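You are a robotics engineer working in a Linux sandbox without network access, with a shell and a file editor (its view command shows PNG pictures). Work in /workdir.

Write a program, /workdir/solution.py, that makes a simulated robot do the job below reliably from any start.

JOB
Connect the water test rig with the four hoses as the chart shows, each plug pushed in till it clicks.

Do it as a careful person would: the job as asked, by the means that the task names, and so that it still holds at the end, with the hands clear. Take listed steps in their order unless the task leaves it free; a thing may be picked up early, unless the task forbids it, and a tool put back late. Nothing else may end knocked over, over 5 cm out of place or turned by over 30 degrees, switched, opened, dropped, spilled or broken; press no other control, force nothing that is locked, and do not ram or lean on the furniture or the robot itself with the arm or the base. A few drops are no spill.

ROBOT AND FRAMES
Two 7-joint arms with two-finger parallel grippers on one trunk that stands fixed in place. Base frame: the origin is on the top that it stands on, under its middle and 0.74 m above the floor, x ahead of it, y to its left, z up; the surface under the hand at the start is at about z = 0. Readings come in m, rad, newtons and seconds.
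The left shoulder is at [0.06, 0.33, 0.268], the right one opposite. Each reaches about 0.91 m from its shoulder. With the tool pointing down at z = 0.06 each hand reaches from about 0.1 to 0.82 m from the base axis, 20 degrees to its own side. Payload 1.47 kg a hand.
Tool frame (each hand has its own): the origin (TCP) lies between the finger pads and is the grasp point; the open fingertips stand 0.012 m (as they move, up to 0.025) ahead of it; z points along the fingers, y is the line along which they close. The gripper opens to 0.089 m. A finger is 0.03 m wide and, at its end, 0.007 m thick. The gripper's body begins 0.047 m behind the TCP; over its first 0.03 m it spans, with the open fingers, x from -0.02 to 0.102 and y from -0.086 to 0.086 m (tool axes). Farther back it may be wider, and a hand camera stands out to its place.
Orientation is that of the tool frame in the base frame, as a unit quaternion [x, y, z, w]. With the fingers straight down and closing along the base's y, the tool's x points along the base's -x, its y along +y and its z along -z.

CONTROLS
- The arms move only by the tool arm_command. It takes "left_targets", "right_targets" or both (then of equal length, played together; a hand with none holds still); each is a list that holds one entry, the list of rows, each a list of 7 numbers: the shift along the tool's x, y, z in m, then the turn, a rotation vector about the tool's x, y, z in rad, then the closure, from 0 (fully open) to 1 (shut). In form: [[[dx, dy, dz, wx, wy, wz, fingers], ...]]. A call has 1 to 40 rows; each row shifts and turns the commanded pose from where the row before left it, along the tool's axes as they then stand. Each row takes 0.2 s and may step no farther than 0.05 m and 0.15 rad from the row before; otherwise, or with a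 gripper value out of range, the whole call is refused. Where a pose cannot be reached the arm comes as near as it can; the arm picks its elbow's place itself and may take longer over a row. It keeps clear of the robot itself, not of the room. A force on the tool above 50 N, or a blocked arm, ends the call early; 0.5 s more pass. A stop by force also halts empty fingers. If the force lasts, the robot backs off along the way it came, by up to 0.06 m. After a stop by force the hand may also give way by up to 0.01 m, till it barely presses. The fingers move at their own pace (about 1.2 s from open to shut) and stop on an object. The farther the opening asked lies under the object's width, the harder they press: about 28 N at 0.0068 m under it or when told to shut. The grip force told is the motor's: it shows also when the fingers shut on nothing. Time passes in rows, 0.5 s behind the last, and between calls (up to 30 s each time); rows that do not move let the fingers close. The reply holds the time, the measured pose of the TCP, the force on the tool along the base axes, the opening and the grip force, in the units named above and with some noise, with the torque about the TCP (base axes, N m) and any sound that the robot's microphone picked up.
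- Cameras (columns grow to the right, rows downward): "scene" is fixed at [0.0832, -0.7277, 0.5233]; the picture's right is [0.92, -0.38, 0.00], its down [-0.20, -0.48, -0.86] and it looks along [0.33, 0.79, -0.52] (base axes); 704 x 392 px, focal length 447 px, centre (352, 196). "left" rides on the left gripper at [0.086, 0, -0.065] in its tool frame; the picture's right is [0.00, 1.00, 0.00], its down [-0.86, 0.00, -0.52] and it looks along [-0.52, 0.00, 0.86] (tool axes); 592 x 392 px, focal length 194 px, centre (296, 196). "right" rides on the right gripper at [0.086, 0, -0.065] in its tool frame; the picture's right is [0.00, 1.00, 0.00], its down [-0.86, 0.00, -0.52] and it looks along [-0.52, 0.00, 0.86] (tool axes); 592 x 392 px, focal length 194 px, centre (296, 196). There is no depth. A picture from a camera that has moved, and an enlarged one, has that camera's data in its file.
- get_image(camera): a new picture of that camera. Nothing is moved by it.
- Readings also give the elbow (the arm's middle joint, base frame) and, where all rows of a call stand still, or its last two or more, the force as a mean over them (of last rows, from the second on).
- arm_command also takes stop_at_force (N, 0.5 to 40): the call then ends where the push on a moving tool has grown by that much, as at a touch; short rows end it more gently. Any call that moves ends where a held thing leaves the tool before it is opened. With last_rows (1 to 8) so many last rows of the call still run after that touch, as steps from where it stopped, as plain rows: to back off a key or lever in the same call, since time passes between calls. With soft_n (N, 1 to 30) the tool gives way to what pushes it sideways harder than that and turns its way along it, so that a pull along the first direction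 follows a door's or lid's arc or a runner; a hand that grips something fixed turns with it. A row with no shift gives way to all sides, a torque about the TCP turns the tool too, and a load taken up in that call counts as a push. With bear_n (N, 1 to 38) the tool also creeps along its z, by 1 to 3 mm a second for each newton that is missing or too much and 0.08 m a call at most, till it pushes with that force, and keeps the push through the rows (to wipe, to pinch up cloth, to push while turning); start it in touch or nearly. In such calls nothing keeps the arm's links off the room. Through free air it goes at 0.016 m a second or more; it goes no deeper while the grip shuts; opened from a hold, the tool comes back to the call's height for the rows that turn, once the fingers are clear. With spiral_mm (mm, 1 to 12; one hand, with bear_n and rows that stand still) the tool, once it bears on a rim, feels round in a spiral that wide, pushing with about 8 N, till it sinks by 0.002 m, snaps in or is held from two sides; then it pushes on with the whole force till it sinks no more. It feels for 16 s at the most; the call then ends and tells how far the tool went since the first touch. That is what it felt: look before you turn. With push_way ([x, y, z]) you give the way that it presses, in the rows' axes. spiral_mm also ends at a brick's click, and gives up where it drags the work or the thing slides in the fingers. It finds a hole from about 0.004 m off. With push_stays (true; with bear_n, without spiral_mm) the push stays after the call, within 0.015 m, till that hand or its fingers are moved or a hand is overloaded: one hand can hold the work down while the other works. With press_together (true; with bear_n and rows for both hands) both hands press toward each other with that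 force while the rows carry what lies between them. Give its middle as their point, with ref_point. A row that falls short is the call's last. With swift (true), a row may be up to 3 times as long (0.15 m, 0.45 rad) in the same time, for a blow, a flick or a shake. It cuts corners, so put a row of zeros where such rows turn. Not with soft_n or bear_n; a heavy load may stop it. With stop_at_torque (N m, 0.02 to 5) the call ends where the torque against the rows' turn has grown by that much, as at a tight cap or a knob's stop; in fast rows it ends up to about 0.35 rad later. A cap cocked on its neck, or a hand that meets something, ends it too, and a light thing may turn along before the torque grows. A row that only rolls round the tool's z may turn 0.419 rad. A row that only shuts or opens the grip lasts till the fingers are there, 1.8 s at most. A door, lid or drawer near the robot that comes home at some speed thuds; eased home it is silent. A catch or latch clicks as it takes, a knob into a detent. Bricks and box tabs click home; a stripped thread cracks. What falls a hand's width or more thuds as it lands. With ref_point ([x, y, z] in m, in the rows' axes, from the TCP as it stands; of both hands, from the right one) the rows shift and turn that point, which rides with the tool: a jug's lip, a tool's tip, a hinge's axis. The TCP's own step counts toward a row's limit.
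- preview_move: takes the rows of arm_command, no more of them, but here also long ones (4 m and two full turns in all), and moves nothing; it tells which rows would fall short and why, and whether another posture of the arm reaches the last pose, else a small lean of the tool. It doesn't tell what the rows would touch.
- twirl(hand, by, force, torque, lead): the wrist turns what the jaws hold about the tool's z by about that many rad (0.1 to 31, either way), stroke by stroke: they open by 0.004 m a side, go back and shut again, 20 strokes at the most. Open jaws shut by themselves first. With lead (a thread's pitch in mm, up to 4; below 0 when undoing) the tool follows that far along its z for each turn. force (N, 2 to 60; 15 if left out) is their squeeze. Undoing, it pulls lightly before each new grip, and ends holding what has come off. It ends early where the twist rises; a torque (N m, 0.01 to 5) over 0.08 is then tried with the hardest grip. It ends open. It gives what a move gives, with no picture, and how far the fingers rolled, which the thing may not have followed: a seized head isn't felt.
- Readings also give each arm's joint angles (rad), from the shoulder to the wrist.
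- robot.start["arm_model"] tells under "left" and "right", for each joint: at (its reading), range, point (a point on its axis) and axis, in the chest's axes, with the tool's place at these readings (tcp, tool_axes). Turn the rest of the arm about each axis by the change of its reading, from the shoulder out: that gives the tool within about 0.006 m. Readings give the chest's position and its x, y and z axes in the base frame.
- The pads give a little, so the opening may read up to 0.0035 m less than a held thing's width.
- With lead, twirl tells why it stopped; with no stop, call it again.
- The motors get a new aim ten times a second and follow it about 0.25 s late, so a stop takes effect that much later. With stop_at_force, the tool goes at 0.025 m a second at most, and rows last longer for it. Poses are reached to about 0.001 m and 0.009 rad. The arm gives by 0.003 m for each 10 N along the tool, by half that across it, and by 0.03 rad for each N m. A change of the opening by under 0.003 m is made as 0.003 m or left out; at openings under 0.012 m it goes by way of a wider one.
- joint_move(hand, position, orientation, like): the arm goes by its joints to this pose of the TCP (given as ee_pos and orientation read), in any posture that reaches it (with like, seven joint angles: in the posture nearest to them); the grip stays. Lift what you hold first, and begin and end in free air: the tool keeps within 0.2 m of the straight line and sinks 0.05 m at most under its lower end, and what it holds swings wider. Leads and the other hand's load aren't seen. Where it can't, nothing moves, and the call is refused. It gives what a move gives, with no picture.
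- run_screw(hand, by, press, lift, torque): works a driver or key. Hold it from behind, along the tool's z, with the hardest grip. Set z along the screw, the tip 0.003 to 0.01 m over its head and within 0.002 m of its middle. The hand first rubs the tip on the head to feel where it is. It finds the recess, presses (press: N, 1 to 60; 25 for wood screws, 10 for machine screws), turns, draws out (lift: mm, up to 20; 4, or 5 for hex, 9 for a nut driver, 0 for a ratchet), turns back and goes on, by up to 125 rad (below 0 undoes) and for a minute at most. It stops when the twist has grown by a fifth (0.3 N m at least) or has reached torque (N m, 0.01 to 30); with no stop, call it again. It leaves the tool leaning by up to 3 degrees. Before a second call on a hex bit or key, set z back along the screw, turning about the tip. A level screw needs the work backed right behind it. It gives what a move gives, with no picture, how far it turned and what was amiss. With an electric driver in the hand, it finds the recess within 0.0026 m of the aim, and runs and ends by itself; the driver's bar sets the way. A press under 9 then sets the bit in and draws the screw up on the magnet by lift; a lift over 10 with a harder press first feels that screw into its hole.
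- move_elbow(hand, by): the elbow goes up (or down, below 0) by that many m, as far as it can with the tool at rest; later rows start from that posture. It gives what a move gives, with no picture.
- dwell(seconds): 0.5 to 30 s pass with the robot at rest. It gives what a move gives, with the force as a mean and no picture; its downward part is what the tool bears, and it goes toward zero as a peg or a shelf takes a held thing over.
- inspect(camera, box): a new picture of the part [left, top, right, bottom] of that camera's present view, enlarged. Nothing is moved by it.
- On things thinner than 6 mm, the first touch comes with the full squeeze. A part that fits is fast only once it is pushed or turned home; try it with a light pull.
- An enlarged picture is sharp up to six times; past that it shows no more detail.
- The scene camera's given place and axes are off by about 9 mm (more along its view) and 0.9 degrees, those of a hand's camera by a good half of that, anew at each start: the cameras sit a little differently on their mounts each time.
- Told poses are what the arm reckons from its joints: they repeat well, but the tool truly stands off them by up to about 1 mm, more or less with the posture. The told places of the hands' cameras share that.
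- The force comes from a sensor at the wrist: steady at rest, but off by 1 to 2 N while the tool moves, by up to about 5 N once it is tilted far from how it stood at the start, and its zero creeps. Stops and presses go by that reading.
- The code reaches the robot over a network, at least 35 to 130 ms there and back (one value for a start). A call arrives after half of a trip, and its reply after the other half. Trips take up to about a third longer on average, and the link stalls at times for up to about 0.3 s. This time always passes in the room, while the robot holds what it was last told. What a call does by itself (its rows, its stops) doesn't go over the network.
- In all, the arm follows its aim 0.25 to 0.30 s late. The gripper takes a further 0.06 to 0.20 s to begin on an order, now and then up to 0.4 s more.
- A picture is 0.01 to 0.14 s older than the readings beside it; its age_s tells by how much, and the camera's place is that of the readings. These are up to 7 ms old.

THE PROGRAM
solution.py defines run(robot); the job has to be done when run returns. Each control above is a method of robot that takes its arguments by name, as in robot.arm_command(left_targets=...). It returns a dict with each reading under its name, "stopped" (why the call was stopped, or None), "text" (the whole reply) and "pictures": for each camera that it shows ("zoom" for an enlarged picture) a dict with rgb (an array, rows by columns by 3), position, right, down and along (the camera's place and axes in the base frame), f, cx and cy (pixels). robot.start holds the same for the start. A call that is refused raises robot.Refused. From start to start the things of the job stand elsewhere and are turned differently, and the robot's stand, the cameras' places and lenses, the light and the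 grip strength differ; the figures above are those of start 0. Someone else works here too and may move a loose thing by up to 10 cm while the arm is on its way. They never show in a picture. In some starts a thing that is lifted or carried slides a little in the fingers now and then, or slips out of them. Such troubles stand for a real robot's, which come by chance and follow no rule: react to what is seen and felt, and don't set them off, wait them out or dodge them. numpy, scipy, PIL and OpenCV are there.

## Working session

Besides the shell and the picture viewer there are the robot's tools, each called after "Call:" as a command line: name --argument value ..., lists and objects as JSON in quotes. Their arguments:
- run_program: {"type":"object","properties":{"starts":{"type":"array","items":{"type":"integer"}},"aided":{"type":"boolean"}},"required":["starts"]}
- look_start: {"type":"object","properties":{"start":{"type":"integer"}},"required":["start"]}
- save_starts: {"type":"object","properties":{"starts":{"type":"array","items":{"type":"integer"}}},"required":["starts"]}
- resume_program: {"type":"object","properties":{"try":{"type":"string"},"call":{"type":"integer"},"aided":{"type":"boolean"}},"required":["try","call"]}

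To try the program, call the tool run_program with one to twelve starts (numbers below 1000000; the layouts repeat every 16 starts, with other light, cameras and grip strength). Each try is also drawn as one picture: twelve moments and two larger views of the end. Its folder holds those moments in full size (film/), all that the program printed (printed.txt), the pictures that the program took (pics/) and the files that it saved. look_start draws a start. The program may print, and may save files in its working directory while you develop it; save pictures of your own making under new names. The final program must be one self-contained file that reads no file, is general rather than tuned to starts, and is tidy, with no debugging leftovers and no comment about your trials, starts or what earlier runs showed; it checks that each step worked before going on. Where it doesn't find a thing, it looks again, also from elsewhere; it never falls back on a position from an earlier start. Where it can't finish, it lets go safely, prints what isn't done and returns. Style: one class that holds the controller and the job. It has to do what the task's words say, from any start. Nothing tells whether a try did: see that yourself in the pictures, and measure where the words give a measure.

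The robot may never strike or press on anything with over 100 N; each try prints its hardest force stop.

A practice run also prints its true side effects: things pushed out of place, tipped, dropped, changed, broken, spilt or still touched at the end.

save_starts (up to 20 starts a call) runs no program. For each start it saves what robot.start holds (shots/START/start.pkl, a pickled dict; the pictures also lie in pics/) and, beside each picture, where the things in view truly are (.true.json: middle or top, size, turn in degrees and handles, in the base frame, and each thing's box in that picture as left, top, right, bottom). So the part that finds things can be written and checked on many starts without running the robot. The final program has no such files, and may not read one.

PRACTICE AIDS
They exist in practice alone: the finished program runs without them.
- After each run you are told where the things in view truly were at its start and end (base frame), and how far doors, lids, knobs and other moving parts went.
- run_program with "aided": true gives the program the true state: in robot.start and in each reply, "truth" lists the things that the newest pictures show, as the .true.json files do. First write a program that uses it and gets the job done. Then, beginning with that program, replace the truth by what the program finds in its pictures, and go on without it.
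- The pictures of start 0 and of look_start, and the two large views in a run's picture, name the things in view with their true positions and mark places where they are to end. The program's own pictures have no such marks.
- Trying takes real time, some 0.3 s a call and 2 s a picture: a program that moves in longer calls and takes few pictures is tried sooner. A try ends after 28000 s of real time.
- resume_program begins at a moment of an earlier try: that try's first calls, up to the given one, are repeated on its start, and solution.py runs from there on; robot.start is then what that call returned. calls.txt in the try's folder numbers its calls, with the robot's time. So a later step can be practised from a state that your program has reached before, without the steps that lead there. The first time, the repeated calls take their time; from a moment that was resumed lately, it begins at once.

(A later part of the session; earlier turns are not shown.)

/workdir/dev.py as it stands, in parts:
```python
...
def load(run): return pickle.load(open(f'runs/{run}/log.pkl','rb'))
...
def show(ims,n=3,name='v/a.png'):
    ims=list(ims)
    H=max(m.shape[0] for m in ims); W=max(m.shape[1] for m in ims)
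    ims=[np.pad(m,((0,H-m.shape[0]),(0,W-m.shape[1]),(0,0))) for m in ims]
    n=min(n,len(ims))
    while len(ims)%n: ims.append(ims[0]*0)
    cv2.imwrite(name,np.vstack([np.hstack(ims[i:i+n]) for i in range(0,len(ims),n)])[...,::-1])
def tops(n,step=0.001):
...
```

```bash
cd /workdir && ls && cat core.py
```

```text
base.py
core.py
dev.py
kin.py
pics
runs
sheet.py
shots
solution.py
start0
t1.py
tail.py
v
"""Connects the water test rig with four hoses as its chart shows."""
from collections import Counter
from itertools import combinations

import cv2
import numpy as np
from scipy import ndimage
from scipy.optimize import least_squares
from scipy.spatial.transform import Rotation

SIDE = {"left": 1.0, "right": -1.0}
OTHER = {"left": "right", "right": "left"}
HUES = {"red": (2.0, 16.0), "yellow": (43.0, 13.0), "green": (135.0, 35.0), "blue": (215.0, 28.0)}
X, Y, Z = np.eye(3)

SOCKETS = 8
SOCKET_HEIGHT = 0.038
RING_RADIUS = 0.0105
# Distance from the rig, way to the arm's own side, height, yaw, pitch and roll.
CALIBRATION_POSES = ((0.09, 0.00, 0.15, 0.0, 0.45, 0.0), (0.07, -0.03, 0.10, -0.5, 0.15, 0.0),
                     (0.06, 0.03, 0.12, 0.1, 0.1, 0.45), (0.07, 0.11, 0.10, 0.7, 0.15, 0.0),
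                     (0.04, 0.15, 0.11, 0.05, 0.0, -0.1))


def tool_axes(yaw=0.0, pitch=0.0, roll=0.0):
    """Tool orientation: fingers down, camera looking toward yaw; pitch leans the fingers that way."""
    return Rotation.from_euler("ZXY", [yaw, roll, -pitch]).as_matrix() @ np.diag([-1.0, 1.0, -1.0])


def unit(v):
    return v / np.linalg.norm(v, axis=-1, keepdims=True)


def turn_between(a, b):
    return Rotation.from_matrix(a.T @ b).as_rotvec()


class View:
    """A picture with its camera's place, corrected by a calibration (shift and turn in camera axes)."""

    def __init__(self, picture, correction):
        self.rgb = picture["rgb"]
        self.f = picture["f"]
        self.centre = np.array([picture["cx"], picture["cy"]]) - 0.5
        self.told_position = np.array(picture["position"], float)
        self.told_axes = np.array([picture["right"], picture["down"], picture["along"]], float).T
        self.correct(correction)

    def correct(self, correction):
        self.position = self.told_position + self.told_axes @ correction[:3]
        self.axes = self.told_axes @ Rotation.from_rotvec(correction[3:]).as_matrix()

    def project(self, points):
        local = (np.asarray(points) - self.position) @ self.axes
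        return self.centre + self.f * local[..., :2] / np.maximum(local[..., 2:], 1e-4)

    def ray(self, pixels):
        flat = (np.asarray(pixels, float) - self.centre) / self.f
        return unit(flat @ self.axes[:, :2].T + self.axes[:, 2])

    def inside(self, pixels):
        return np.all((pixels >= 0) & (pixels <= np.array(self.rgb.shape[1::-1]) - 1), axis=-1)

    def sample(self, points):
        """Colours at a grid of points, and which of them are in the picture."""
        pixels = self.project(points).astype(np.float32)
        return cv2.remap(self.rgb, pixels[..., 0], pixels[..., 1], cv2.INTER_LINEAR), self.inside(pixels)


def grid(origin, row_step, column_step, rows, columns):
    return origin + np.arange(rows)[:, None, None] * row_step + np.arange(columns)[None, :, None] * column_step


def mosaic(views, points):
    image = np.zeros(points.shape, np.uint8)
    seen = np.zeros(points.shape[:2], bool)
    for view in views:
        colours, inside = view.sample(points)
        image[inside] = colours[inside]
        seen |= inside
    return image, seen


def colour_masks(rgb):
    hue, saturation, value = cv2.split(cv2.cvtColor(rgb.astype(np.float32) / 255, cv2.COLOR_RGB2HSV))
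    strong = (saturation > 0.45) & (value > 0.07)
    return {name: strong & (np.abs((hue - middle + 180) % 360 - 180) < width) for name, (middle, width) in HUES.items()}


def roundness(rgb, seen, radius):
    """For each pixel, the share of the contrast in a disc round it that lies in concentric rings."""
    log = np.log(rgb.astype(np.float32) + 12)
    image = np.dstack([log.mean(2), 2 * (log[..., 0] - log[..., 2])])
    span = np.arange(-int(radius), int(radius) + 1)
    ring = np.floor(np.hypot(*np.meshgrid(span, span)) / radius * 14)
    disc = (ring < 14).astype(np.float32)
    mean = cv2.filter2D(image, -1, disc / disc.sum())
    total = (cv2.filter2D(image * image, -1, disc / disc.sum()) - mean * mean).sum(2)
    between = np.zeros_like(total)
    for index in np.unique(ring[ring < 14]):
        kernel = (ring == index).astype(np.float32)
        between += kernel.sum() / disc.sum() * ((cv2.filter2D(image, -1, kernel / kernel.sum()) - mean) ** 2).sum(2)
    whole = cv2.erode(seen.astype(np.uint8), disc.astype(np.uint8), borderValue=0)
    return between / (total + 0.004) * whole


def socket_row(views):
    """Rough places of the sockets in pictures from one standpoint: round marks that stand in one line."""
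    eye, step, marks = views[0].position, 0.0007, []
    for ahead in np.arange(0.28, 0.52, 0.02):
        points = grid(np.array([ahead, eye[1] + 0.42, SOCKET_HEIGHT + 0.032]), -step * Z, -step * Y, 92, 1200)
        score = roundness(*mosaic(views, points), 1.1 * RING_RADIUS / step)
        for row, column in np.argwhere((score == ndimage.maximum_filter(score, 31)) & (score > 0.6)):
            way = points[row, column] - eye
            marks.append((score[row, column], eye + way * (SOCKET_HEIGHT - eye[2]) / way[2]))
    places = []
    for _, place in sorted(marks, key=lambda mark: -mark[0]):
        if all(np.linalg.norm(place - known) > 0.02 for known in places):
            places.append(place)
    best = []
    for a, b in combinations(places, 2):
        across = np.cross(unit(b - a), Z)
        line = [place for place in places if abs((place - a) @ across) < 0.004]
        if abs(across[0]) > 0.9 and len(line) > len(best):
            best = line
    return best if len(best) >= 4 else []


def socket_pixel(view, place, inward, reach):
    """The pixel of the middle of the socket that lies within reach of a place, or None."""
    step, along = 0.00025, np.cross(inward, Z)
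    half = int((reach + 1.1 * RING_RADIUS) / step)
    points = grid(place + half * step * (Z - along), -step * Z, step * along, 2 * half + 1, 2 * half + 1)
    score = roundness(*view.sample(points), 1.1 * RING_RADIUS / step)
    row, column = np.unravel_index(np.argmax(score), score.shape)
    near = score[row - 1:row + 2, column - 1:column + 2]
    if score[row, column] < 0.6 or near.min() <= 0:
        return None
    down, right = (0.5 * (s[0] - s[2]) / (s[0] - 2 * s[1] + s[2]) for s in (near[:, 1], near[1]))
    return view.project(points[row, column] + step * (right * along - down * Z))


def fit_camera(sights, correction, sockets):
    """Fits a camera's correction and a straight row of sockets to sightings. Also gives the typical miss."""
    def row(values):
        along = values[10:] - sockets[:, 1].mean()
        return np.c_[values[6] + values[7] * along, values[10:], values[8] + values[9] * along]

    def misses(values):
        places, result = row(values), []
        for view, index, pixel in sights:
            view.correct(values[:6])
            result.append((view.project(places[index]) - pixel) * np.linalg.norm(places[index] - view.position) / view.f)
        return np.r_[np.ravel(result) / 0.0002, values[:3] / 0.004, values[3:6] / 0.008,
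                     (places - sockets)[:, :2].ravel() / 0.03, (places[:, 2] - SOCKET_HEIGHT) / 0.002]

    first = np.r_[correction, sockets[:, 0].mean(), 0.0, SOCKET_HEIGHT, 0.0, sockets[:, 1]]
    fit = least_squares(misses, first, loss="soft_l1", f_scale=2.0, x_scale=0.001)
    return fit.x[:6], row(fit.x), 0.0002 * np.median(np.abs(fit.fun[:max(2 * len(sights), 1)]))


def chart_order(view):
    """The colours of the chart's eight terminals from left to right, or None."""
    step = 0.001
    rgb, seen = view.sample(grid(np.array([0.58, view.position[1] + 0.5, 0.3]), -step * Z, -step * Y, 280, 1000))
    masks = colour_masks(rgb)
    labels = sum((index + 1) * mask.astype(int) for index, mask in enumerate(masks.values())) * seen
    columns, votes = np.arange(labels.shape[1]), Counter()
    for slope in np.linspace(-0.12, 0.12, 9):
        for row in range(labels.shape[0]):
            line = labels[np.clip(row + slope * (columns - 500), 0, labels.shape[0] - 1).astype(int), columns]
            runs = np.split(line, np.flatnonzero(np.diff(line)) + 1)
            order = tuple(run[0] for run in runs if run[0] and 3 <= len(run) <= 22)
            for first in range(len(order) - SOCKETS + 1):
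                if sorted(order[first:first + SOCKETS]) == [1, 1, 2, 2, 3, 3, 4, 4]:
                    votes[order[first:first + SOCKETS]] += 1
    if not votes or votes.most_common(1)[0][1] < 40:
        return None
    print('votes', [v for k, v in votes.most_common(3)])  #D
    return [list(masks)[index - 1] for index in votes.most_common(1)[0][0]]


class Arm:
    """One arm's kinematics, and what the program knows of its hand."""

    def __init__(self, name, start):
        model, chest = start["arm_model"][name], np.array(start["chest position"])
        self.name, self.side = name, SIDE[name]
        self.zero, self.limits = np.array(model["at"]), np.array(model["range"])
        self.points, self.directions = np.array(model["point"]) + chest, unit(np.array(model["axis"]))
        self.tcp, self.tool = np.array(model["tcp"]) + chest, np.array(model["tool_axes"]).T
        self.shoulder = self.points[0]
        self.aim = None
        self.closure = 0.0
        self.correction = np.zeros(6)
        self.sockets = None

    def forward(self, joints):
        axes, shift, points, directions = np.eye(3), np.zeros(3), [], []
        turns = Rotation.from_rotvec(self.directions * (joints - self.zero)[:, None]).as_matrix()
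        for point, direction, turn in zip(self.points, self.directions, turns):
            points.append(axes @ point + shift)
            directions.append(axes @ direction)
            shift, axes = shift + axes @ (point - turn @ point), axes @ turn
        return axes @ self.tcp + shift, axes @ self.tool, np.array(points), np.array(directions)

    def posture(self, position, axes, twist=0.0):
        """Joint angles for a pose with the elbow up and the upper arm's twist given, or None."""
        bearing = np.arctan2(*(position - self.shoulder)[1::-1])
        lead = self.side * (np.arctan2(-axes[1, 0], -axes[0, 0]) - bearing)
        joints = np.array([-self.side * bearing - twist, 0.0, twist, 2.4, 0.0, 0.8, (lead + 0.6) % (2 * np.pi) - 0.6 - np.pi])
        for _ in range(40):
            tcp, tool, points, directions = self.forward(joints)
            error = np.r_[position - tcp, tool @ turn_between(tool, axes), twist - joints[2]]
            if np.abs(error).max() < 5e-4:
                return joints
            jacobian = np.vstack([np.cross(directions, tcp - points).T, directions.T, np.eye(7)[2]])
            step = np.linalg.solve(jacobian.T @ jacobian + 1e-5 * np.eye(7), jacobian.T @ error)
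            joints = joints + step * min(1.0, 0.4 / np.abs(step).max())
        return None


class Failed(Exception):
    """A step did not work."""


class HoseJob:
    def __init__(self, robot):
        self.robot = robot
        self.state = robot.start
        self.arms = {name: Arm(name, robot.start) for name in SIDE}
        for arm in self.arms.values():
            arm.aim = self.pose(arm)
        self.chart = None
        self.sockets = None
        self.inward = X
        self.log = []  #D

    # ---- controller

    def reading(self, arm, name):
        return np.array(self.state[f"{arm.name}_{name}"], float)

    def pose(self, arm):
        return self.reading(arm, "ee_pos"), Rotation.from_quat(self.reading(arm, "orientation")).as_matrix()

    def move(self, arm, *poses, step=0.04, turn=0.14, rest=0, **options):
        """Goes straight from pose to pose, then rests for some rows. Returns why it was stopped, or None."""
        position, axes = arm.aim
        rows = []
        for goal, goal_axes in poses:
            shift, rotation = np.asarray(goal) - position, turn_between(axes, goal_axes)
            count = int(max(np.linalg.norm(shift) / step, np.linalg.norm(rotation) / turn)) + 1
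            for _ in range(count):
                rows.append(np.r_[axes.T @ shift / count, rotation / count, arm.closure].tolist())
                axes = axes @ Rotation.from_rotvec(rotation / count).as_matrix()
            position = position + shift
        rows += [[0.0] * 6 + [float(arm.closure)]] * rest
        arm.aim = position, axes
        for first in range(0, len(rows), 40):
            self.state = self.robot.arm_command(**{f"{arm.name}_targets": [rows[first:first + 40]]}, **options)
            self.trace(arm, f'move {len(rows)} {options}')  #D
            if self.state["stopped"]:
                arm.aim = self.pose(arm)
                break
        return self.state["stopped"]

    def swing(self, arm, position, axes):
        """Goes by the joints to a pose in free air, which leaves the elbow up."""
        like = arm.posture(position, axes)
        self.state = self.robot.joint_move(hand=arm.name, position=position.tolist(), like=like.tolist(),
                                           orientation=Rotation.from_matrix(axes).as_quat().tolist())
        self.trace(arm, 'swing')  #D
        arm.aim = self.pose(arm)

    def open_to(self, arm, gap):
        arm.closure = float(np.clip(1 - gap / 0.0888, 0, 1))
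        self.move(arm, rest=1)

    def park(self, arm):
        self.swing(arm, np.array([0.30, arm.side * 0.31, 0.26]), tool_axes(arm.side * 0.5, -0.5))

    def look(self, arm):
        picture = self.robot.get_image(camera=arm.name)["pictures"][arm.name]
        self.keep(arm, picture)  #D
        return View(picture, arm.correction)

    def zoom(self, arm, view, pixel, times):
        """An enlarged picture round a pixel of the hand's present view."""
        whole = np.array(view.rgb.shape[1::-1])
        size = np.ceil(whole / times)
        corner = np.clip(np.round(pixel - size / 2), 0, whole - size)
        picture = self.robot.inspect(camera=arm.name, box=[int(v) for v in (*corner, *(corner + size))])["pictures"]["zoom"]
        self.keep(arm, picture)  #D
        return View(picture, arm.correction)

    def keep(self, arm, picture):  #D
        import inspect  #D
        self.log.append(dict(picture, rgb=cv2.imencode('.png', picture['rgb'], [16, 1])[1], hand=arm.name, pose=self.pose(arm), corr=arm.correction.copy(), tag=inspect.stack(0)[2].function, gap=self.reading(arm, 'finger_gap'), truth=self.state.get('truth')))  #D
        print('    pic', len(self.log) - 1, self.log[-1]['tag'], picture['f'])  #D

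    def trace(self, arm, what):  #D
        s, h = self.state, arm.name  #D
        extra = [l for l in s['text'].split('\n') if not l.startswith(('clock', 'left_', 'right_', 'chest', 'left joints', 'right joints'))]  #D
        print('   ', s['clock'], h[0], what, s[h + '_ee_pos'], 'F', s[h + '_contact_force'], 'gap', s[h + '_finger_gap'], s[h + '_gripper_force'], 'J', s[h + '_joint angles'][2:7:1], 'Ey', s[h + '_elbow'][1], extra or '')  #D

    # ---- the rig and its chart

    def read_chart(self, arm):
        for y in (0.0, 0.1, -0.1, 0.05):
            self.move(arm, (np.array([0.30, y, 0.33]), tool_axes(0, 0.55)), rest=1)
            view = self.look(arm)
            self.chart = chart_order(self.zoom(arm, view, view.centre, 1.5)) or chart_order(view)
            if self.chart:
                return
        raise Failed("the chart could not be read")

    def find_sockets(self, arm):
        found = []
        for y, z in ((0.08, 0.17), (-0.06, 0.17), (0.15, 0.19), (-0.13, 0.19), (0.0, 0.15)):
            self.move(arm, (np.array([0.26, y, z]), tool_axes(0, 0.45)), rest=1)
            view = self.look(arm)
            row = view.project([0.37, y, SOCKET_HEIGHT])[1]
            for place in socket_row([self.zoom(arm, view, np.array([column, row]), 2.6) for column in (0, 296, 592)]):
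                if all(np.linalg.norm(place - known) > 0.025 for known in found):
                    found.append(place)
            if len(found) == SOCKETS:
                self.sockets = np.array(sorted(found, key=lambda place: -place[1]))
                return
            if len(found) > SOCKETS:
                found = []
        raise Failed("the rig's eight sockets were not found")

    def calibrate(self, arm):
        """Finds how the hand's camera sits, and where this arm reckons the sockets to be, from several views."""
        front, middle = self.sockets[:, 0].mean(), np.clip(self.sockets[:, 1].mean(), -0.05, 0.05)
        arm.sockets, sights = self.sockets, []
        for number, (back, y, z, yaw, pitch, roll) in enumerate(CALIBRATION_POSES):
            pose = np.array([front - back, middle + arm.side * y, z]), tool_axes(arm.side * yaw, pitch, arm.side * roll)
            if number == 0:
                self.swing(arm, pose[0] + 0.04 * Z, pose[1])
            self.move(arm, pose, rest=2)
            view = self.look(arm)
            pixels = view.project(arm.sockets)
            facing = unit(arm.sockets - view.position) @ self.inward
            for index in np.flatnonzero(view.inside(pixels) & (facing > 0.42)):
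                close = self.zoom(arm, view, pixels[index], 5)
                pixel = socket_pixel(close, arm.sockets[index], self.inward, 0.028 if number < 2 else 0.012)
                if pixel is not None:
                    sights.append((close, index, pixel))
            arm.correction, arm.sockets, miss = fit_camera(sights, arm.correction, arm.sockets)
        if len(sights) < 12 or miss > 0.0006:
            raise Failed(f"the {arm.name} camera could not be calibrated")
        self.sockets = arm.sockets
        self.inward = unit(np.cross(self.sockets[0] - self.sockets[-1], Z))
        print(arm.name, 'sights', len(sights), 'miss mm %.2f' % (miss * 1000), 'corr', np.round(arm.correction * 1000, 1), np.bincount([s[1] for s in sights]), np.round(arm.sockets[[0, -1]][:, [0, 2]].T.ravel() * 1000, 1), np.round(arm.sockets[:, 1] * 1000, 1))  #D

    def cover(self, arm, corners, times):
        """Enlarged pictures that together show the area between some points."""
        view = self.look(arm)
        whole = np.array(view.rgb.shape[1::-1])
        pixels = np.clip(view.project(corners), 0, whole)
        low, high = pixels.min(0), pixels.max(0)
        counts = np.maximum(np.ceil((high - low) * times / whole * 1.02), 1).astype(int)
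        return [view] + [self.zoom(arm, view, low + (high - low) * (np.array(tile) + 0.5) / counts, times)
                         for tile in np.ndindex(*counts)]
```

```bash
cd /workdir && cat tail.py t1.py dev.py sheet.py; cat runs/010_start10/trace.txt | cut -c1-260 | head -120; ls runs
```

```text
def restore(job,path):
    import pickle
    d=pickle.load(open(path,'rb'))
    job.chart,job.sockets,job.inward=d['chart'],d['sockets'],d['inward']
    for n,a in job.arms.items(): a.correction,a.sockets=d['arms'][n]; a.closure=1-job.reading(a,'finger_gap')/0.0888 if job.reading(a,'gripper_force')<5 else 1.0; a.closure=float(np.clip(a.closure,0,1))
def run(robot):
    import pickle,sys,traceback
    np.set_printoptions(precision=4,suppress=True,linewidth=170)
    if 'arm_model' not in robot.start:
        robot.start['arm_model']=pickle.load(open('/workdir/shots/0/start.pkl','rb'))['arm_model']
    job=HoseJob(robot)
    out=sys.stdout; sys.stdout=open('trace.txt','w')
    try:
        test(job,robot)
    finally:
        sys.stdout.close(); sys.stdout=out
        pickle.dump(job.log,open('log.pkl','wb'))
        pickle.dump(dict(chart=job.chart,sockets=job.sockets,inward=job.inward,arms={n:(a.correction,a.sockets) for n,a in job.arms.items()}),open('job.pkl','wb'))
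def test(job,robot):
    restore(job,'/workdir/runs/009_start10/job.pkl')
    L,R=job.arms['left'],job.arms['right']
    def truth(c):
        r=robot.get_image(camera='scene'); job.keep(L,dict(r['pictures']['scene'],rgb=r['pictures']['scene']['rgb'][::-1,::-1].copy()))
        print([(t['centre'],t['tilt']) for t in r['truth'] if t['name']==c+' hose plug'])
    P=lambda *a: np.array(a)
    A=tool_axes(np.pi/2); B=tool_axes(-np.pi/2)
    job.open_to(R,0.024)
    job.swing(R,P(0.28,0.0,0.13),B)
    for d in (0.010,0.017,0.022,0.027,0.033,0.040):
        job.move(R,(P(0.3246-d,0.0,0.09),B),rest=1)
        job.move(R,(P(0.3246-d,0.0,0.034),B),step=0.002,stop_at_force=3)
        print('d',d,job.pose(R)[0])
        job.move(R,(P(0.3246-d,0.0,0.09),B))
    job.move(R,(P(0.26,-0.05,0.14),B))
    for pitch in (0,0.2,0.35,0.5):
        T=tool_axes(-np.pi/2,pitch)
        job.swing(R,P(0.12,-0.08,0.1),T)
        job.move(R,(P(0.12,-0.08,0.045),T))
        d=T.T@P(0,-0.01,0)
        print(pitch,robot.preview_move(right_targets=[[[*d,0,0,0,R.closure]]*18])['text'][:200])
        job.move(R,(P(0.12,-0.08,0.1),T))
    job.park(R)
    job.open_to(L,0.024)
    job.swing(L,P(0.125,0.11,0.1),A)
    job.move(L,(P(0.125,0.11,0.04),A),rest=1); job.look(L)
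    job.move(L,(P(0.125,0.11,0.0257),A),step=0.003,stop_at_force=4)
    job.open_to(L,0)
    job.move(L,(P(0.125,0.11,0.07),A),step=0.02); truth('green')
    job.move(L,(P(0.125,0.11,0.12),A),step=0.02); truth('green')
    job.move(L,(P(0.16,-0.02,0.12),A),step=0.02); truth('green')
    job.move(L,(P(0.16,-0.02,0.03),A),step=0.02)
    job.open_to(L,0.024)
    job.move(L,(P(0.16,-0.02,0.1),A)); truth('green')
    job.swing(L,P(0.239,0.2,0.1),A)
    job.move(L,(P(0.239,0.2,0.04),A),rest=1)
    job.move(L,(P(0.239,0.2,0.0257),A),step=0.003,stop_at_force=4)
    job.open_to(L,0)
    job.move(L,(P(0.239,0.2,0.08),A),step=0.02); truth('blue'); job.look(L)
    job.move(L,(P(0.21,0.1,0.08),tool_axes(1.0)),(P(0.21,0.1,0.035),tool_axes(1.0)),step=0.02); truth('blue')
    job.open_to(L,0.024)
    job.move(L,(P(0.21,0.1,0.1),tool_axes(1.0))); job.park(L); truth('blue')
import pickle, numpy as np, cv2
from core import *
np.set_printoptions(precision=4,suppress=True,linewidth=170)
def load(run): return pickle.load(open(f'runs/{run}/log.pkl','rb'))
def V(l,corr=None):
    return View(dict(l,rgb=cv2.imdecode(l['rgb'],1)), l['corr'] if corr is None else corr)
def show(ims,n=3,name='v/a.png'):
    ims=list(ims)
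    H=max(m.shape[0] for m in ims); W=max(m.shape[1] for m in ims)
    ims=[np.pad(m,((0,H-m.shape[0]),(0,W-m.shape[1]),(0,0))) for m in ims]
    n=min(n,len(ims))
    while len(ims)%n: ims.append(ims[0]*0)
    cv2.imwrite(name,np.vstack([np.hstack(ims[i:i+n]) for i in range(0,len(ims),n)])[...,::-1])
def tops(n,step=0.001):
    L=load(f'009_start{n}'); i=[k for k,l in enumerate(L) if l['tag']=='cover'][0]
    out=[]
    for h in ('left','right'):
        vs=[V(l) for l in L[i:] if l['hand']==h]
        out.append(mosaic(vs,grid(np.array([0.40,0.45,0.0075]),-step*X,-step*Y,int(.36/step),int(.9/step)))[0])
    w=out[0].shape[1]//2
    return np.hstack([out[0][:,:w],out[1][:,w:]]),L[i]['truth']+L[-1]['truth']
import pickle,numpy as np,cv2,sys
L=pickle.load(open(sys.argv[1]+'/log.pkl','rb'))
idx=[int(a) for a in sys.argv[2:]] or range(min(9,len(L)))
ims=[np.ascontiguousarray(cv2.imdecode(L[i]['rgb'],1)[::-1,::-1]) for i in idx]
ims=[cv2.resize(m,(592,392)) if m.shape[:2]!=(392,592) else m for m in ims]
for m,i in zip(ims,idx): cv2.putText(m,str(i),(5,20),0,.7,(255,0,255),2)
n=min(3,len(ims)) if len(ims)!=4 else 2
while len(ims)%n: ims.append(ims[0]*0)
cv2.imwrite('v/a.png',np.vstack([np.hstack(ims[i:i+n]) for i in range(0,len(ims),n)])[...,::-1])
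    69.0 r move 1 {} [0.2998, -0.31, 0.2599] F [-0.9, 0.4, 0.3] gap 0.0239 0.0 J [-0.028, 2.344, 0.178, 1.677, -2.763] Ey -0.3261 
    72.2 r swing [0.2798, 0.0004, 0.1295] F [-0.2, 0.2, -0.1] gap 0.0239 0.1 J [0.103, 2.456, 0.009, 0.782, -0.59] Ey -0.3081 
    73.4 r move 3 {} [0.3153, -0.0005, 0.0901] F [-0.4, 0.3, 0.0] gap 0.0239 0.1 J [0.068, 2.421, 0.002, 0.668, -0.661] Ey -0.277 
    74.7 r move 28 {'stop_at_force': 3} [0.315, -0.0001, 0.0873] F [-0.7, 0.2, 0.9] gap 0.0239 0.0 J [0.07, 2.423, 0.0, 0.66, -0.66] Ey -0.2751 ["stopped in row 4 (right hand): the force on the tool changed by as much as was asked; the commanded pose now lies 
d 0.01 [ 0.315  -0.0001  0.0873]
    75.5 r move 1 {} [0.3143, -0.0003, 0.0896] F [-0.3, 0.3, -0.2] gap 0.0239 0.0 J [0.072, 2.423, 0.0, 0.667, -0.66] Ey -0.2771 
    76.6 r move 2 {} [0.3071, -0.0001, 0.0897] F [-0.2, -0.2, -0.1] gap 0.0239 0.0 J [0.079, 2.438, 0.002, 0.663, -0.646] Ey -0.279 
    77.9 r move 28 {'stop_at_force': 3} [0.3075, 0.0, 0.086] F [-0.8, 0.1, -0.1] gap 0.0239 0.0 J [0.079, 2.438, 0.002, 0.653, -0.646] Ey -0.2771 ["stopped in row 4 (right hand): the force on the tool changed by as much as was asked; the commanded pose now lie
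d 0.017 [0.3075 0.     0.086 ]
    78.7 r move 1 {} [0.3072, 0.0004, 0.0901] F [-0.1, -0.1, 0.0] gap 0.0239 0.3 J [0.08, 2.44, -0.01, 0.66, -0.634] Ey -0.28 
    79.7 r move 2 {} [0.3024, -0.0004, 0.0902] F [-0.1, 0.1, 0.2] gap 0.0239 0.1 J [0.086, 2.452, -0.009, 0.658, -0.625] Ey -0.2811 
    81.9 r move 28 {'stop_at_force': 3} [0.3026, 0.0001, 0.0793] F [-0.5, 0.1, 0.4] gap 0.0239 0.0 J [0.087, 2.457, -0.016, 0.623, -0.62] Ey -0.275 ["stopped in row 8 (right hand): the force on the tool changed by as much as was asked; the commanded pose now l
d 0.022 [0.3026 0.0001 0.0793]
    82.8 r move 1 {} [0.302, -0.0008, 0.09] F [-0.9, 0.1, 0.1] gap 0.0239 0.1 J [0.089, 2.447, -0.005, 0.668, -0.632] Ey -0.2811 
    83.8 r move 2 {} [0.2976, 0.0, 0.0899] F [-0.1, 0.0, -0.1] gap 0.0239 0.0 J [0.094, 2.452, -0.002, 0.668, -0.623] Ey -0.2819 
    89.3 r move 28 {'stop_at_force': 3} [0.2976, 0.0, 0.0448] F [-1.2, -0.3, 0.7] gap 0.0239 0.1 J [0.094, 2.477, -0.026, 0.527, -0.606] Ey -0.256 ["stopped in row 25 (right hand): the force on the tool changed by as much as was asked; the commanded pose now l
d 0.027 [0.2976 0.     0.0448]
    90.4 r move 2 {} [0.2973, -0.0006, 0.0896] F [-0.3, 0.0, 0.3] gap 0.0239 0.0 J [0.106, 2.464, -0.003, 0.654, -0.621] Ey -0.2829 
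    91.4 r move 2 {} [0.292, -0.0006, 0.0896] F [-0.3, 0.2, 0.0] gap 0.0239 0.1 J [0.112, 2.475, -0.002, 0.653, -0.611] Ey -0.2849 
    97.6 r move 28 {'stop_at_force': 3} [0.2913, -0.0007, 0.0381] F [-0.7, 0.2, 0.6] gap 0.0239 0.1 J [0.112, 2.499, -0.037, 0.489, -0.585] Ey -0.255 ["stopped in row 28 (right hand): the force on the tool changed by as much as was asked; the commanded pose no
d 0.033 [ 0.2913 -0.0007  0.0381]
    98.6 r move 2 {} [0.2913, 0.0003, 0.0903] F [-0.2, 0.0, 0.2] gap 0.0239 0.0 J [0.127, 2.473, -0.003, 0.654, -0.616] Ey -0.285 
    99.7 r move 2 {} [0.2849, 0.0006, 0.0901] F [-0.1, 0.4, 0.2] gap 0.0239 0.0 J [0.134, 2.484, 0.0, 0.654, -0.604] Ey -0.286 
    105.9 r move 28 {'stop_at_force': 3} [0.285, 0.0003, 0.0341] F [-0.5, 0.2, 0.1] gap 0.0239 0.2 J [0.133, 2.508, -0.045, 0.476, -0.572] Ey -0.253 
d 0.04 [0.285  0.0003 0.0341]
    106.9 r move 2 {} [0.2843, 0.0005, 0.0899] F [-0.1, 0.3, -0.2] gap 0.0239 0.1 J [0.15, 2.487, 0.0, 0.651, -0.604] Ey -0.287 
    107.9 r move 2 {} [0.26, -0.0503, 0.1396] F [-1.1, 0.0, 0.0] gap 0.0239 0.0 J [0.131, 2.623, 0.054, 0.815, -0.67] Ey -0.353 
    109.3 r swing [0.1198, -0.0805, 0.0998] F [-0.1, 0.3, 0.0] gap 0.0239 0.0 J [0.005, 2.948, 0.003, 0.747, -0.236] Ey -0.437 
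    110.3 r move 2 {} [0.1202, -0.0792, 0.0453] F [-0.2, 0.2, 0.1] gap 0.0239 0.0 J [0.009, 2.99, 0.012, 0.471, -0.244] Ey -0.3711 
0 right hand would fall short: row 10, 11, 12, 13, 14, 15, 16, 17, 18 (row 10: joint 2, 4 at its end (1 is at the shoulder); short by 0.009 m and 0.0 rad; no clear posture reaches the last pose from her
    111.4 r move 2 {} [0.1198, -0.0796, 0.1003] F [-0.2, 0.3, 0.5] gap 0.0239 0.1 J [0.016, 2.946, 0.016, 0.745, -0.246] Ey -0.4361 
    112.4 r swing [0.1198, -0.0798, 0.0998] F [-0.7, 0.2, -0.2] gap 0.0239 0.2 J [0.063, 2.78, -0.024, 0.922, -0.19] Ey -0.3842 
    113.4 r move 2 {} [0.1198, -0.08, 0.0448] F [-0.6, 0.3, -0.3] gap 0.0239 0.1 J [0.079, 2.819, -0.044, 0.702, -0.171] Ey -0.3282 
0.2 right hand would fall short: row 16, 17, 18 (row 16: joint 2, 4 at its end (1 is at the shoulder); short by 0.011 m and 0.0 rad; no clear posture reaches the last pose from here)
    114.5 r move 2 {} [0.1201, -0.0799, 0.1006] F [-0.4, -0.2, 0.0] gap 0.0239 0.0 J [0.031, 2.775, -0.038, 0.93, -0.182] Ey -0.3839 
    115.5 r swing [0.1197, -0.0798, 0.1003] F [-0.6, 0.3, -0.4] gap 0.0239 0.0 J [0.054, 2.655, -0.056, 1.058, -0.152] Ey -0.3451 
    116.6 r move 2 {} [0.1201, -0.0805, 0.0448] F [-0.7, -0.5, -0.3] gap 0.0239 0.1 J [0.068, 2.691, -0.086, 0.862, -0.119] Ey -0.2949 
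0.35 right hand would fall short: row 17, 18 (row 17: the arm would meet the robot's body; short by 0.004 m and 0.0 rad; no clear posture reaches the last pose from here)
    117.7 r move 2 {} [0.1204, -0.0799, 0.1] F [-0.6, 0.1, -0.7] gap 0.0239 0.0 J [0.077, 2.653, -0.059, 1.059, -0.148] Ey -0.3429 
    118.7 r swing [0.1199, -0.0796, 0.1001] F [-0.5, 0.2, -0.8] gap 0.0239 0.0 J [0.094, 2.531, -0.079, 1.192, -0.122] Ey -0.304 
    119.7 r move 2 {} [0.1197, -0.0811, 0.0442] F [-0.5, 0.4, -1.0] gap 0.0239 0.1 J [0.101, 2.564, -0.105, 1.016, -0.094] Ey -0.26 
0.5 right hand would fall short: row 17, 18 (row 17: the arm would meet the robot's body; short by 0.009 m and 0.0 rad; no clear posture reaches the last pose from here)
    120.8 r move 2 {} [0.1197, -0.081, 0.0994] F [-0.7, 0.3, -0.7] gap 0.0239 0.0 J [0.115, 2.534, -0.077, 1.194, -0.126] Ey -0.3042 
    124.5 r swing [0.3002, -0.3102, 0.2603] F [-0.8, 0.5, -0.2] gap 0.0239 0.0 J [-0.031, 2.344, 0.176, 1.676, -2.761] Ey -0.3261 
    126.3 l move 1 {} [0.3002, 0.3099, 0.2596] F [1.6, 0.5, 0.6] gap 0.0235 0.0 J [-0.035, 2.344, 0.178, 1.677, -2.765] Ey 0.3269 
    129.9 l swing [0.1251, 0.11, 0.1002] F [0.1, 0.2, 0.0] gap 0.0235 0.0 J [0.023, 3.03, 0.017, 0.812, -0.298] Ey 0.472 
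    131.2 l move 3 {} [0.1248, 0.1103, 0.0396] F [0.3, 0.0, 0.2] gap 0.0235 0.1 J [0.03, 3.093, 0.026, 0.466, -0.302] Ey 0.3969 
    pic 0 test 194.2
    132.9 l move 5 {'stop_at_force': 4} [0.1251, 0.1098, 0.0309] F [0.4, 0.1, 0.8] gap 0.0235 0.4 J [0.035, 3.093, 0.026, 0.408, -0.3] Ey 0.3819 ["stopped in row 5 (left hand): the force on the tool changed by as much as was asked; the commanded pose now lies 
    134.1 l move 1 {} [0.125, 0.1098, 0.0308] F [0.2, 0.0, 0.0] gap 0.0 22.9 J [0.033, 3.093, 0.026, 0.408, -0.3] Ey 0.3811 
    135.2 l move 2 {} [0.1248, 0.1105, 0.0697] F [0.3, -0.5, -0.1] gap 0.0 22.9 J [0.023, 3.068, 0.03, 0.653, -0.319] Ey 0.4401 
    pic 1 test 464.3
[([0.158, 0.255, 0.008], 90), ([0.098, -0.19, 0.008], 90)]
    136.5 l move 3 {} [0.125, 0.1102, 0.1201] F [0.0, -0.4, 0.1] gap 0.0 22.4 J [0.024, 2.995, 0.03, 0.911, -0.321] Ey 0.486 
    pic 2 test 464.3
[([0.158, 0.255, 0.008], 90), ([0.098, -0.19, 0.008], 90)]
    138.8 l move 7 {} [0.1592, -0.0206, 0.1192] F [0.5, -0.1, -0.1] gap 0.0 23.0 J [0.058, 2.574, 0.023, 0.749, -0.304] Ey 0.329 
    pic 3 test 464.3
[([0.158, 0.255, 0.008], 90), ([0.098, -0.19, 0.008], 90)]
    140.5 l move 5 {} [0.1592, -0.0196, 0.0296] F [0.4, 0.2, 0.2] gap 0.0 22.6 J [0.073, 2.634, 0.0, 0.433, -0.288] Ey 0.2579 
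    141.7 l move 1 {} [0.1593, -0.0203, 0.0295] F [0.5, 0.2, 0.4] gap 0.0239 0.1 J [0.073, 2.63, 0.0, 0.433, -0.286] Ey 0.257 
    142.8 l move 2 {} [0.1586, -0.0199, 0.099] F [-0.2, -0.1, 0.0] gap 0.0239 0.1 J [0.091, 2.599, 0.021, 0.675, -0.298] Ey 0.3158 
    pic 4 test 464.3
[([0.158, 0.255, 0.008], 90), ([0.098, -0.19, 0.008], 90)]
    144.6 l swing [0.239, 0.1999, 0.1002] F [0.3, -0.6, 0.2] gap 0.0239 0.0 J [-0.002, 3.053, -0.002, 0.84, -0.942] Ey 0.4251 
    145.8 l move 3 {} [0.2392, 0.2005, 0.0397] F [0.1, -0.2, 0.1] gap 0.0239 0.1 J [-0.002, 3.115, -0.003, 0.485, -0.942] Ey 0.3781 
    147.5 l move 5 {'stop_at_force': 4} [0.2394, 0.2001, 0.0253] F [0.5, -0.4, 0.3] gap 0.0239 0.1 J [-0.002, 3.117, -0.005, 0.386, -0.941] Ey 0.3619 
    148.9 l move 1 {} [0.2393, 0.2002, 0.0251] F [0.0, 0.0, 0.2] gap 0.0053 28.0 J [0.0, 3.122, -0.007, 0.38, -0.939] Ey 0.3619 
    150.1 l move 3 {} [0.2384, 0.2006, 0.0795] F [0.5, 0.3, -0.1] gap 0.0053 28.2 J [-0.002, 3.087, -0.005, 0.73, -0.939] Ey 0.4137 
    pic 5 test 464.3
[([0.241, 0.252, 0.065], 93), ([0.228, -0.191, 0.008], 90)]
    pic 6 test 194.2
    152.8 l move 9 {} [0.2107, 0.1001, 0.0346] F [0.5, -0.1, -0.1] gap 0.0053 28.3 J [0.077, 2.941, 0.028, 0.401, -1.164] Ey 0.3339 
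    pic 7 test 464.3
[([0.236, 0.144, 0.018], 94), ([0.223, -0.291, 0.008], 93)]
    154.3 l move 1 {} [0.2106, 0.1001, 0.0347] F [0.3, -0.3, -0.2] gap 0.0239 0.0 J [0.077, 2.941, 0.028, 0.401, -1.164] Ey 0.3339 
    155.3 l move 2 {} [0.2101, 0.1005, 0.0995] F [0.2, -0.4, 0.0] gap 0.0239 0.0 J [0.068, 2.897, 0.04, 0.712, -1.175] Ey 0.3981 
    157.9 l swing [0.2996, 0.3102, 0.2605] F [1.9, 0.5, 0.5] gap 0.0239 0.1 J [-0.033, 2.346, 0.176, 1.677, -2.766] Ey 0.3259 
    pic 8 test 464.3
[([0.215, 0.151, 0.008], 90), ([0.224, -0.297, 0.008], 94)]
002_start7
003_start0
004_start3
005_start15
005_start8
006_start0
006_start8
007_start0
008_start0
009_start1
009_start10
009_start12
009_start13
009_start2
009_start4
009_start7
010_start10
```

```bash
cd /workdir && cat shots/0/pics/000_scene.true.json | head -c 900; echo; python3 - <<'E'
import json,glob
for n in range(16):
    T={}
    for f in glob.glob(f'shots/{n}/pics/*.true.json'):
        d=json.load(open(f))
        for t in (d if isinstance(d,list) else d.get('things',d)):
            if 'plug' in t['name']: T[(t['name'][0],tuple(t['centre']))]=t
    print(n,' '.join(f"{k[0]}({k[1][0]*1000:.0f},{k[1][1]*1000:.0f}{'' if k[1][2]<0.0095 else ',z%.0f'%(k[1][2]*1000)})" for k,t in sorted(T.items())))
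E
```

```text
{"time_s": 0.0, "things": [{"name": "blue hose", "centre": [0.28, 0.11, 0.004], "corners": [[0.28, 0.312, 0.008], [0.259, -0.092, 0.008], [0.259, -0.092, 0.008], [0.28, 0.312, 0.008]], "top_z": 0.008, "box": [267, 158, 311, 250]}, {"name": "blue hose plug", "centre": [0.279, 0.334, 0.008], "size": [0.015, 0.015, 0.045], "yaw": -175.0, "tilt": 90, "foot_top_z": [0.0, 0.015], "box": [262, 151, 270, 160]}, {"name": "blue hose plug", "centre": [0.255, -0.113, 0.008], "size": [0.015, 0.015, 0.045], "yaw": -9.0, "tilt": 90, "foot_top_z": [0.0, 0.015], "box": [305, 249, 315, 268]}, {"name": "green hose", "centre": [0.174, -0.066, 0.004], "corners": [[0.174, 0.137, 0.008], [0.174, 0.137, 0.008], [0.173, -0.269, 0.008], [0.173, -0.269, 0.008]], "top_z": 0.008, "box": [238, 199, 291, 335]}, {"name": "green hose plug", "centre": [0.174, 0.158, 0.008], "size": [0.015, 0.015, 0.045], "yaw": -179.0, "
0 b(255,-113) b(279,334) g(173,-291) g(174,158) r(238,-275) r(241,175) y(295,-251) y(323,197)
1 b(249,-290) b(295,157) g(198,-235) r(239,236) r(243,-213) y(333,-249) y(350,200)
2 b(264,146) b(326,-299) g(133,162) g(252,-271) r(162,-219) r(217,224) y(343,304) y(352,-145)
3 b(242,-322) b(268,126) g(278,-158) g(286,287) r(171,215) r(214,-232) y(323,-249) y(348,199)
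4 b(295,169) b(323,-276) g(189,-261) g(212,187) r(180,-232) r(270,206) y(277,-307) y(356,135)
5 b(286,145) b(320,-303) g(123,-237) g(189,208) r(180,-254) r(240,191) y(239,-208) y(330,230)
6 b(257,-303) b(289,145) g(195,-145) r(232,-61) r(317,380) y(309,-214) y(321,235)
7 b(277,244) b(288,-205) g(176,186) g(221,-261) r(341,-259) r(358,182) y(302,-157) y(340,290)
8 b(210,-216) b(221,233) g(97,-226) g(266,180,z13) r(103,-47) r(208,389) y(261,389) y(285,-60)
9 b(273,176) b(344,-268) g(176,277) g(253,-158) r(159,-184) r(255,253) y(308,295) y(347,-152)
10 b(237,-198) b(240,251) g(98,-190) g(158,255) r(203,-143) r(208,306) y(283,228) y(289,-221)
11 b(278,135) b(325,-312) g(132,-271) g(176,176) r(196,-320) r(217,128) y(328,210) y(337,-239)
12 b(283,117) b(345,-320) g(161,108) g(257,-331) r(249,147) r(306,-298) y(306,-216) y(351,231)
13 b(268,186) b(281,-263) g(204,-246) r(287,349) r(350,-96) y(337,-258) y(357,189)
14 b(259,269) b(290,-179) g(206,221) r(163,114) r(269,-322) y(324,243) y(350,-206)
15 b(277,216) b(296,-233) g(159,77) g(240,-364) r(167,207) r(243,-236) y(319,281) y(341,-167)
```

```bash
cd /workdir && python3 - <<'E'
from dev import *
show([tops(n)[0] for n in (1,2,4,7,10,12,13)],2)
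E
```

```text
(no output)
```

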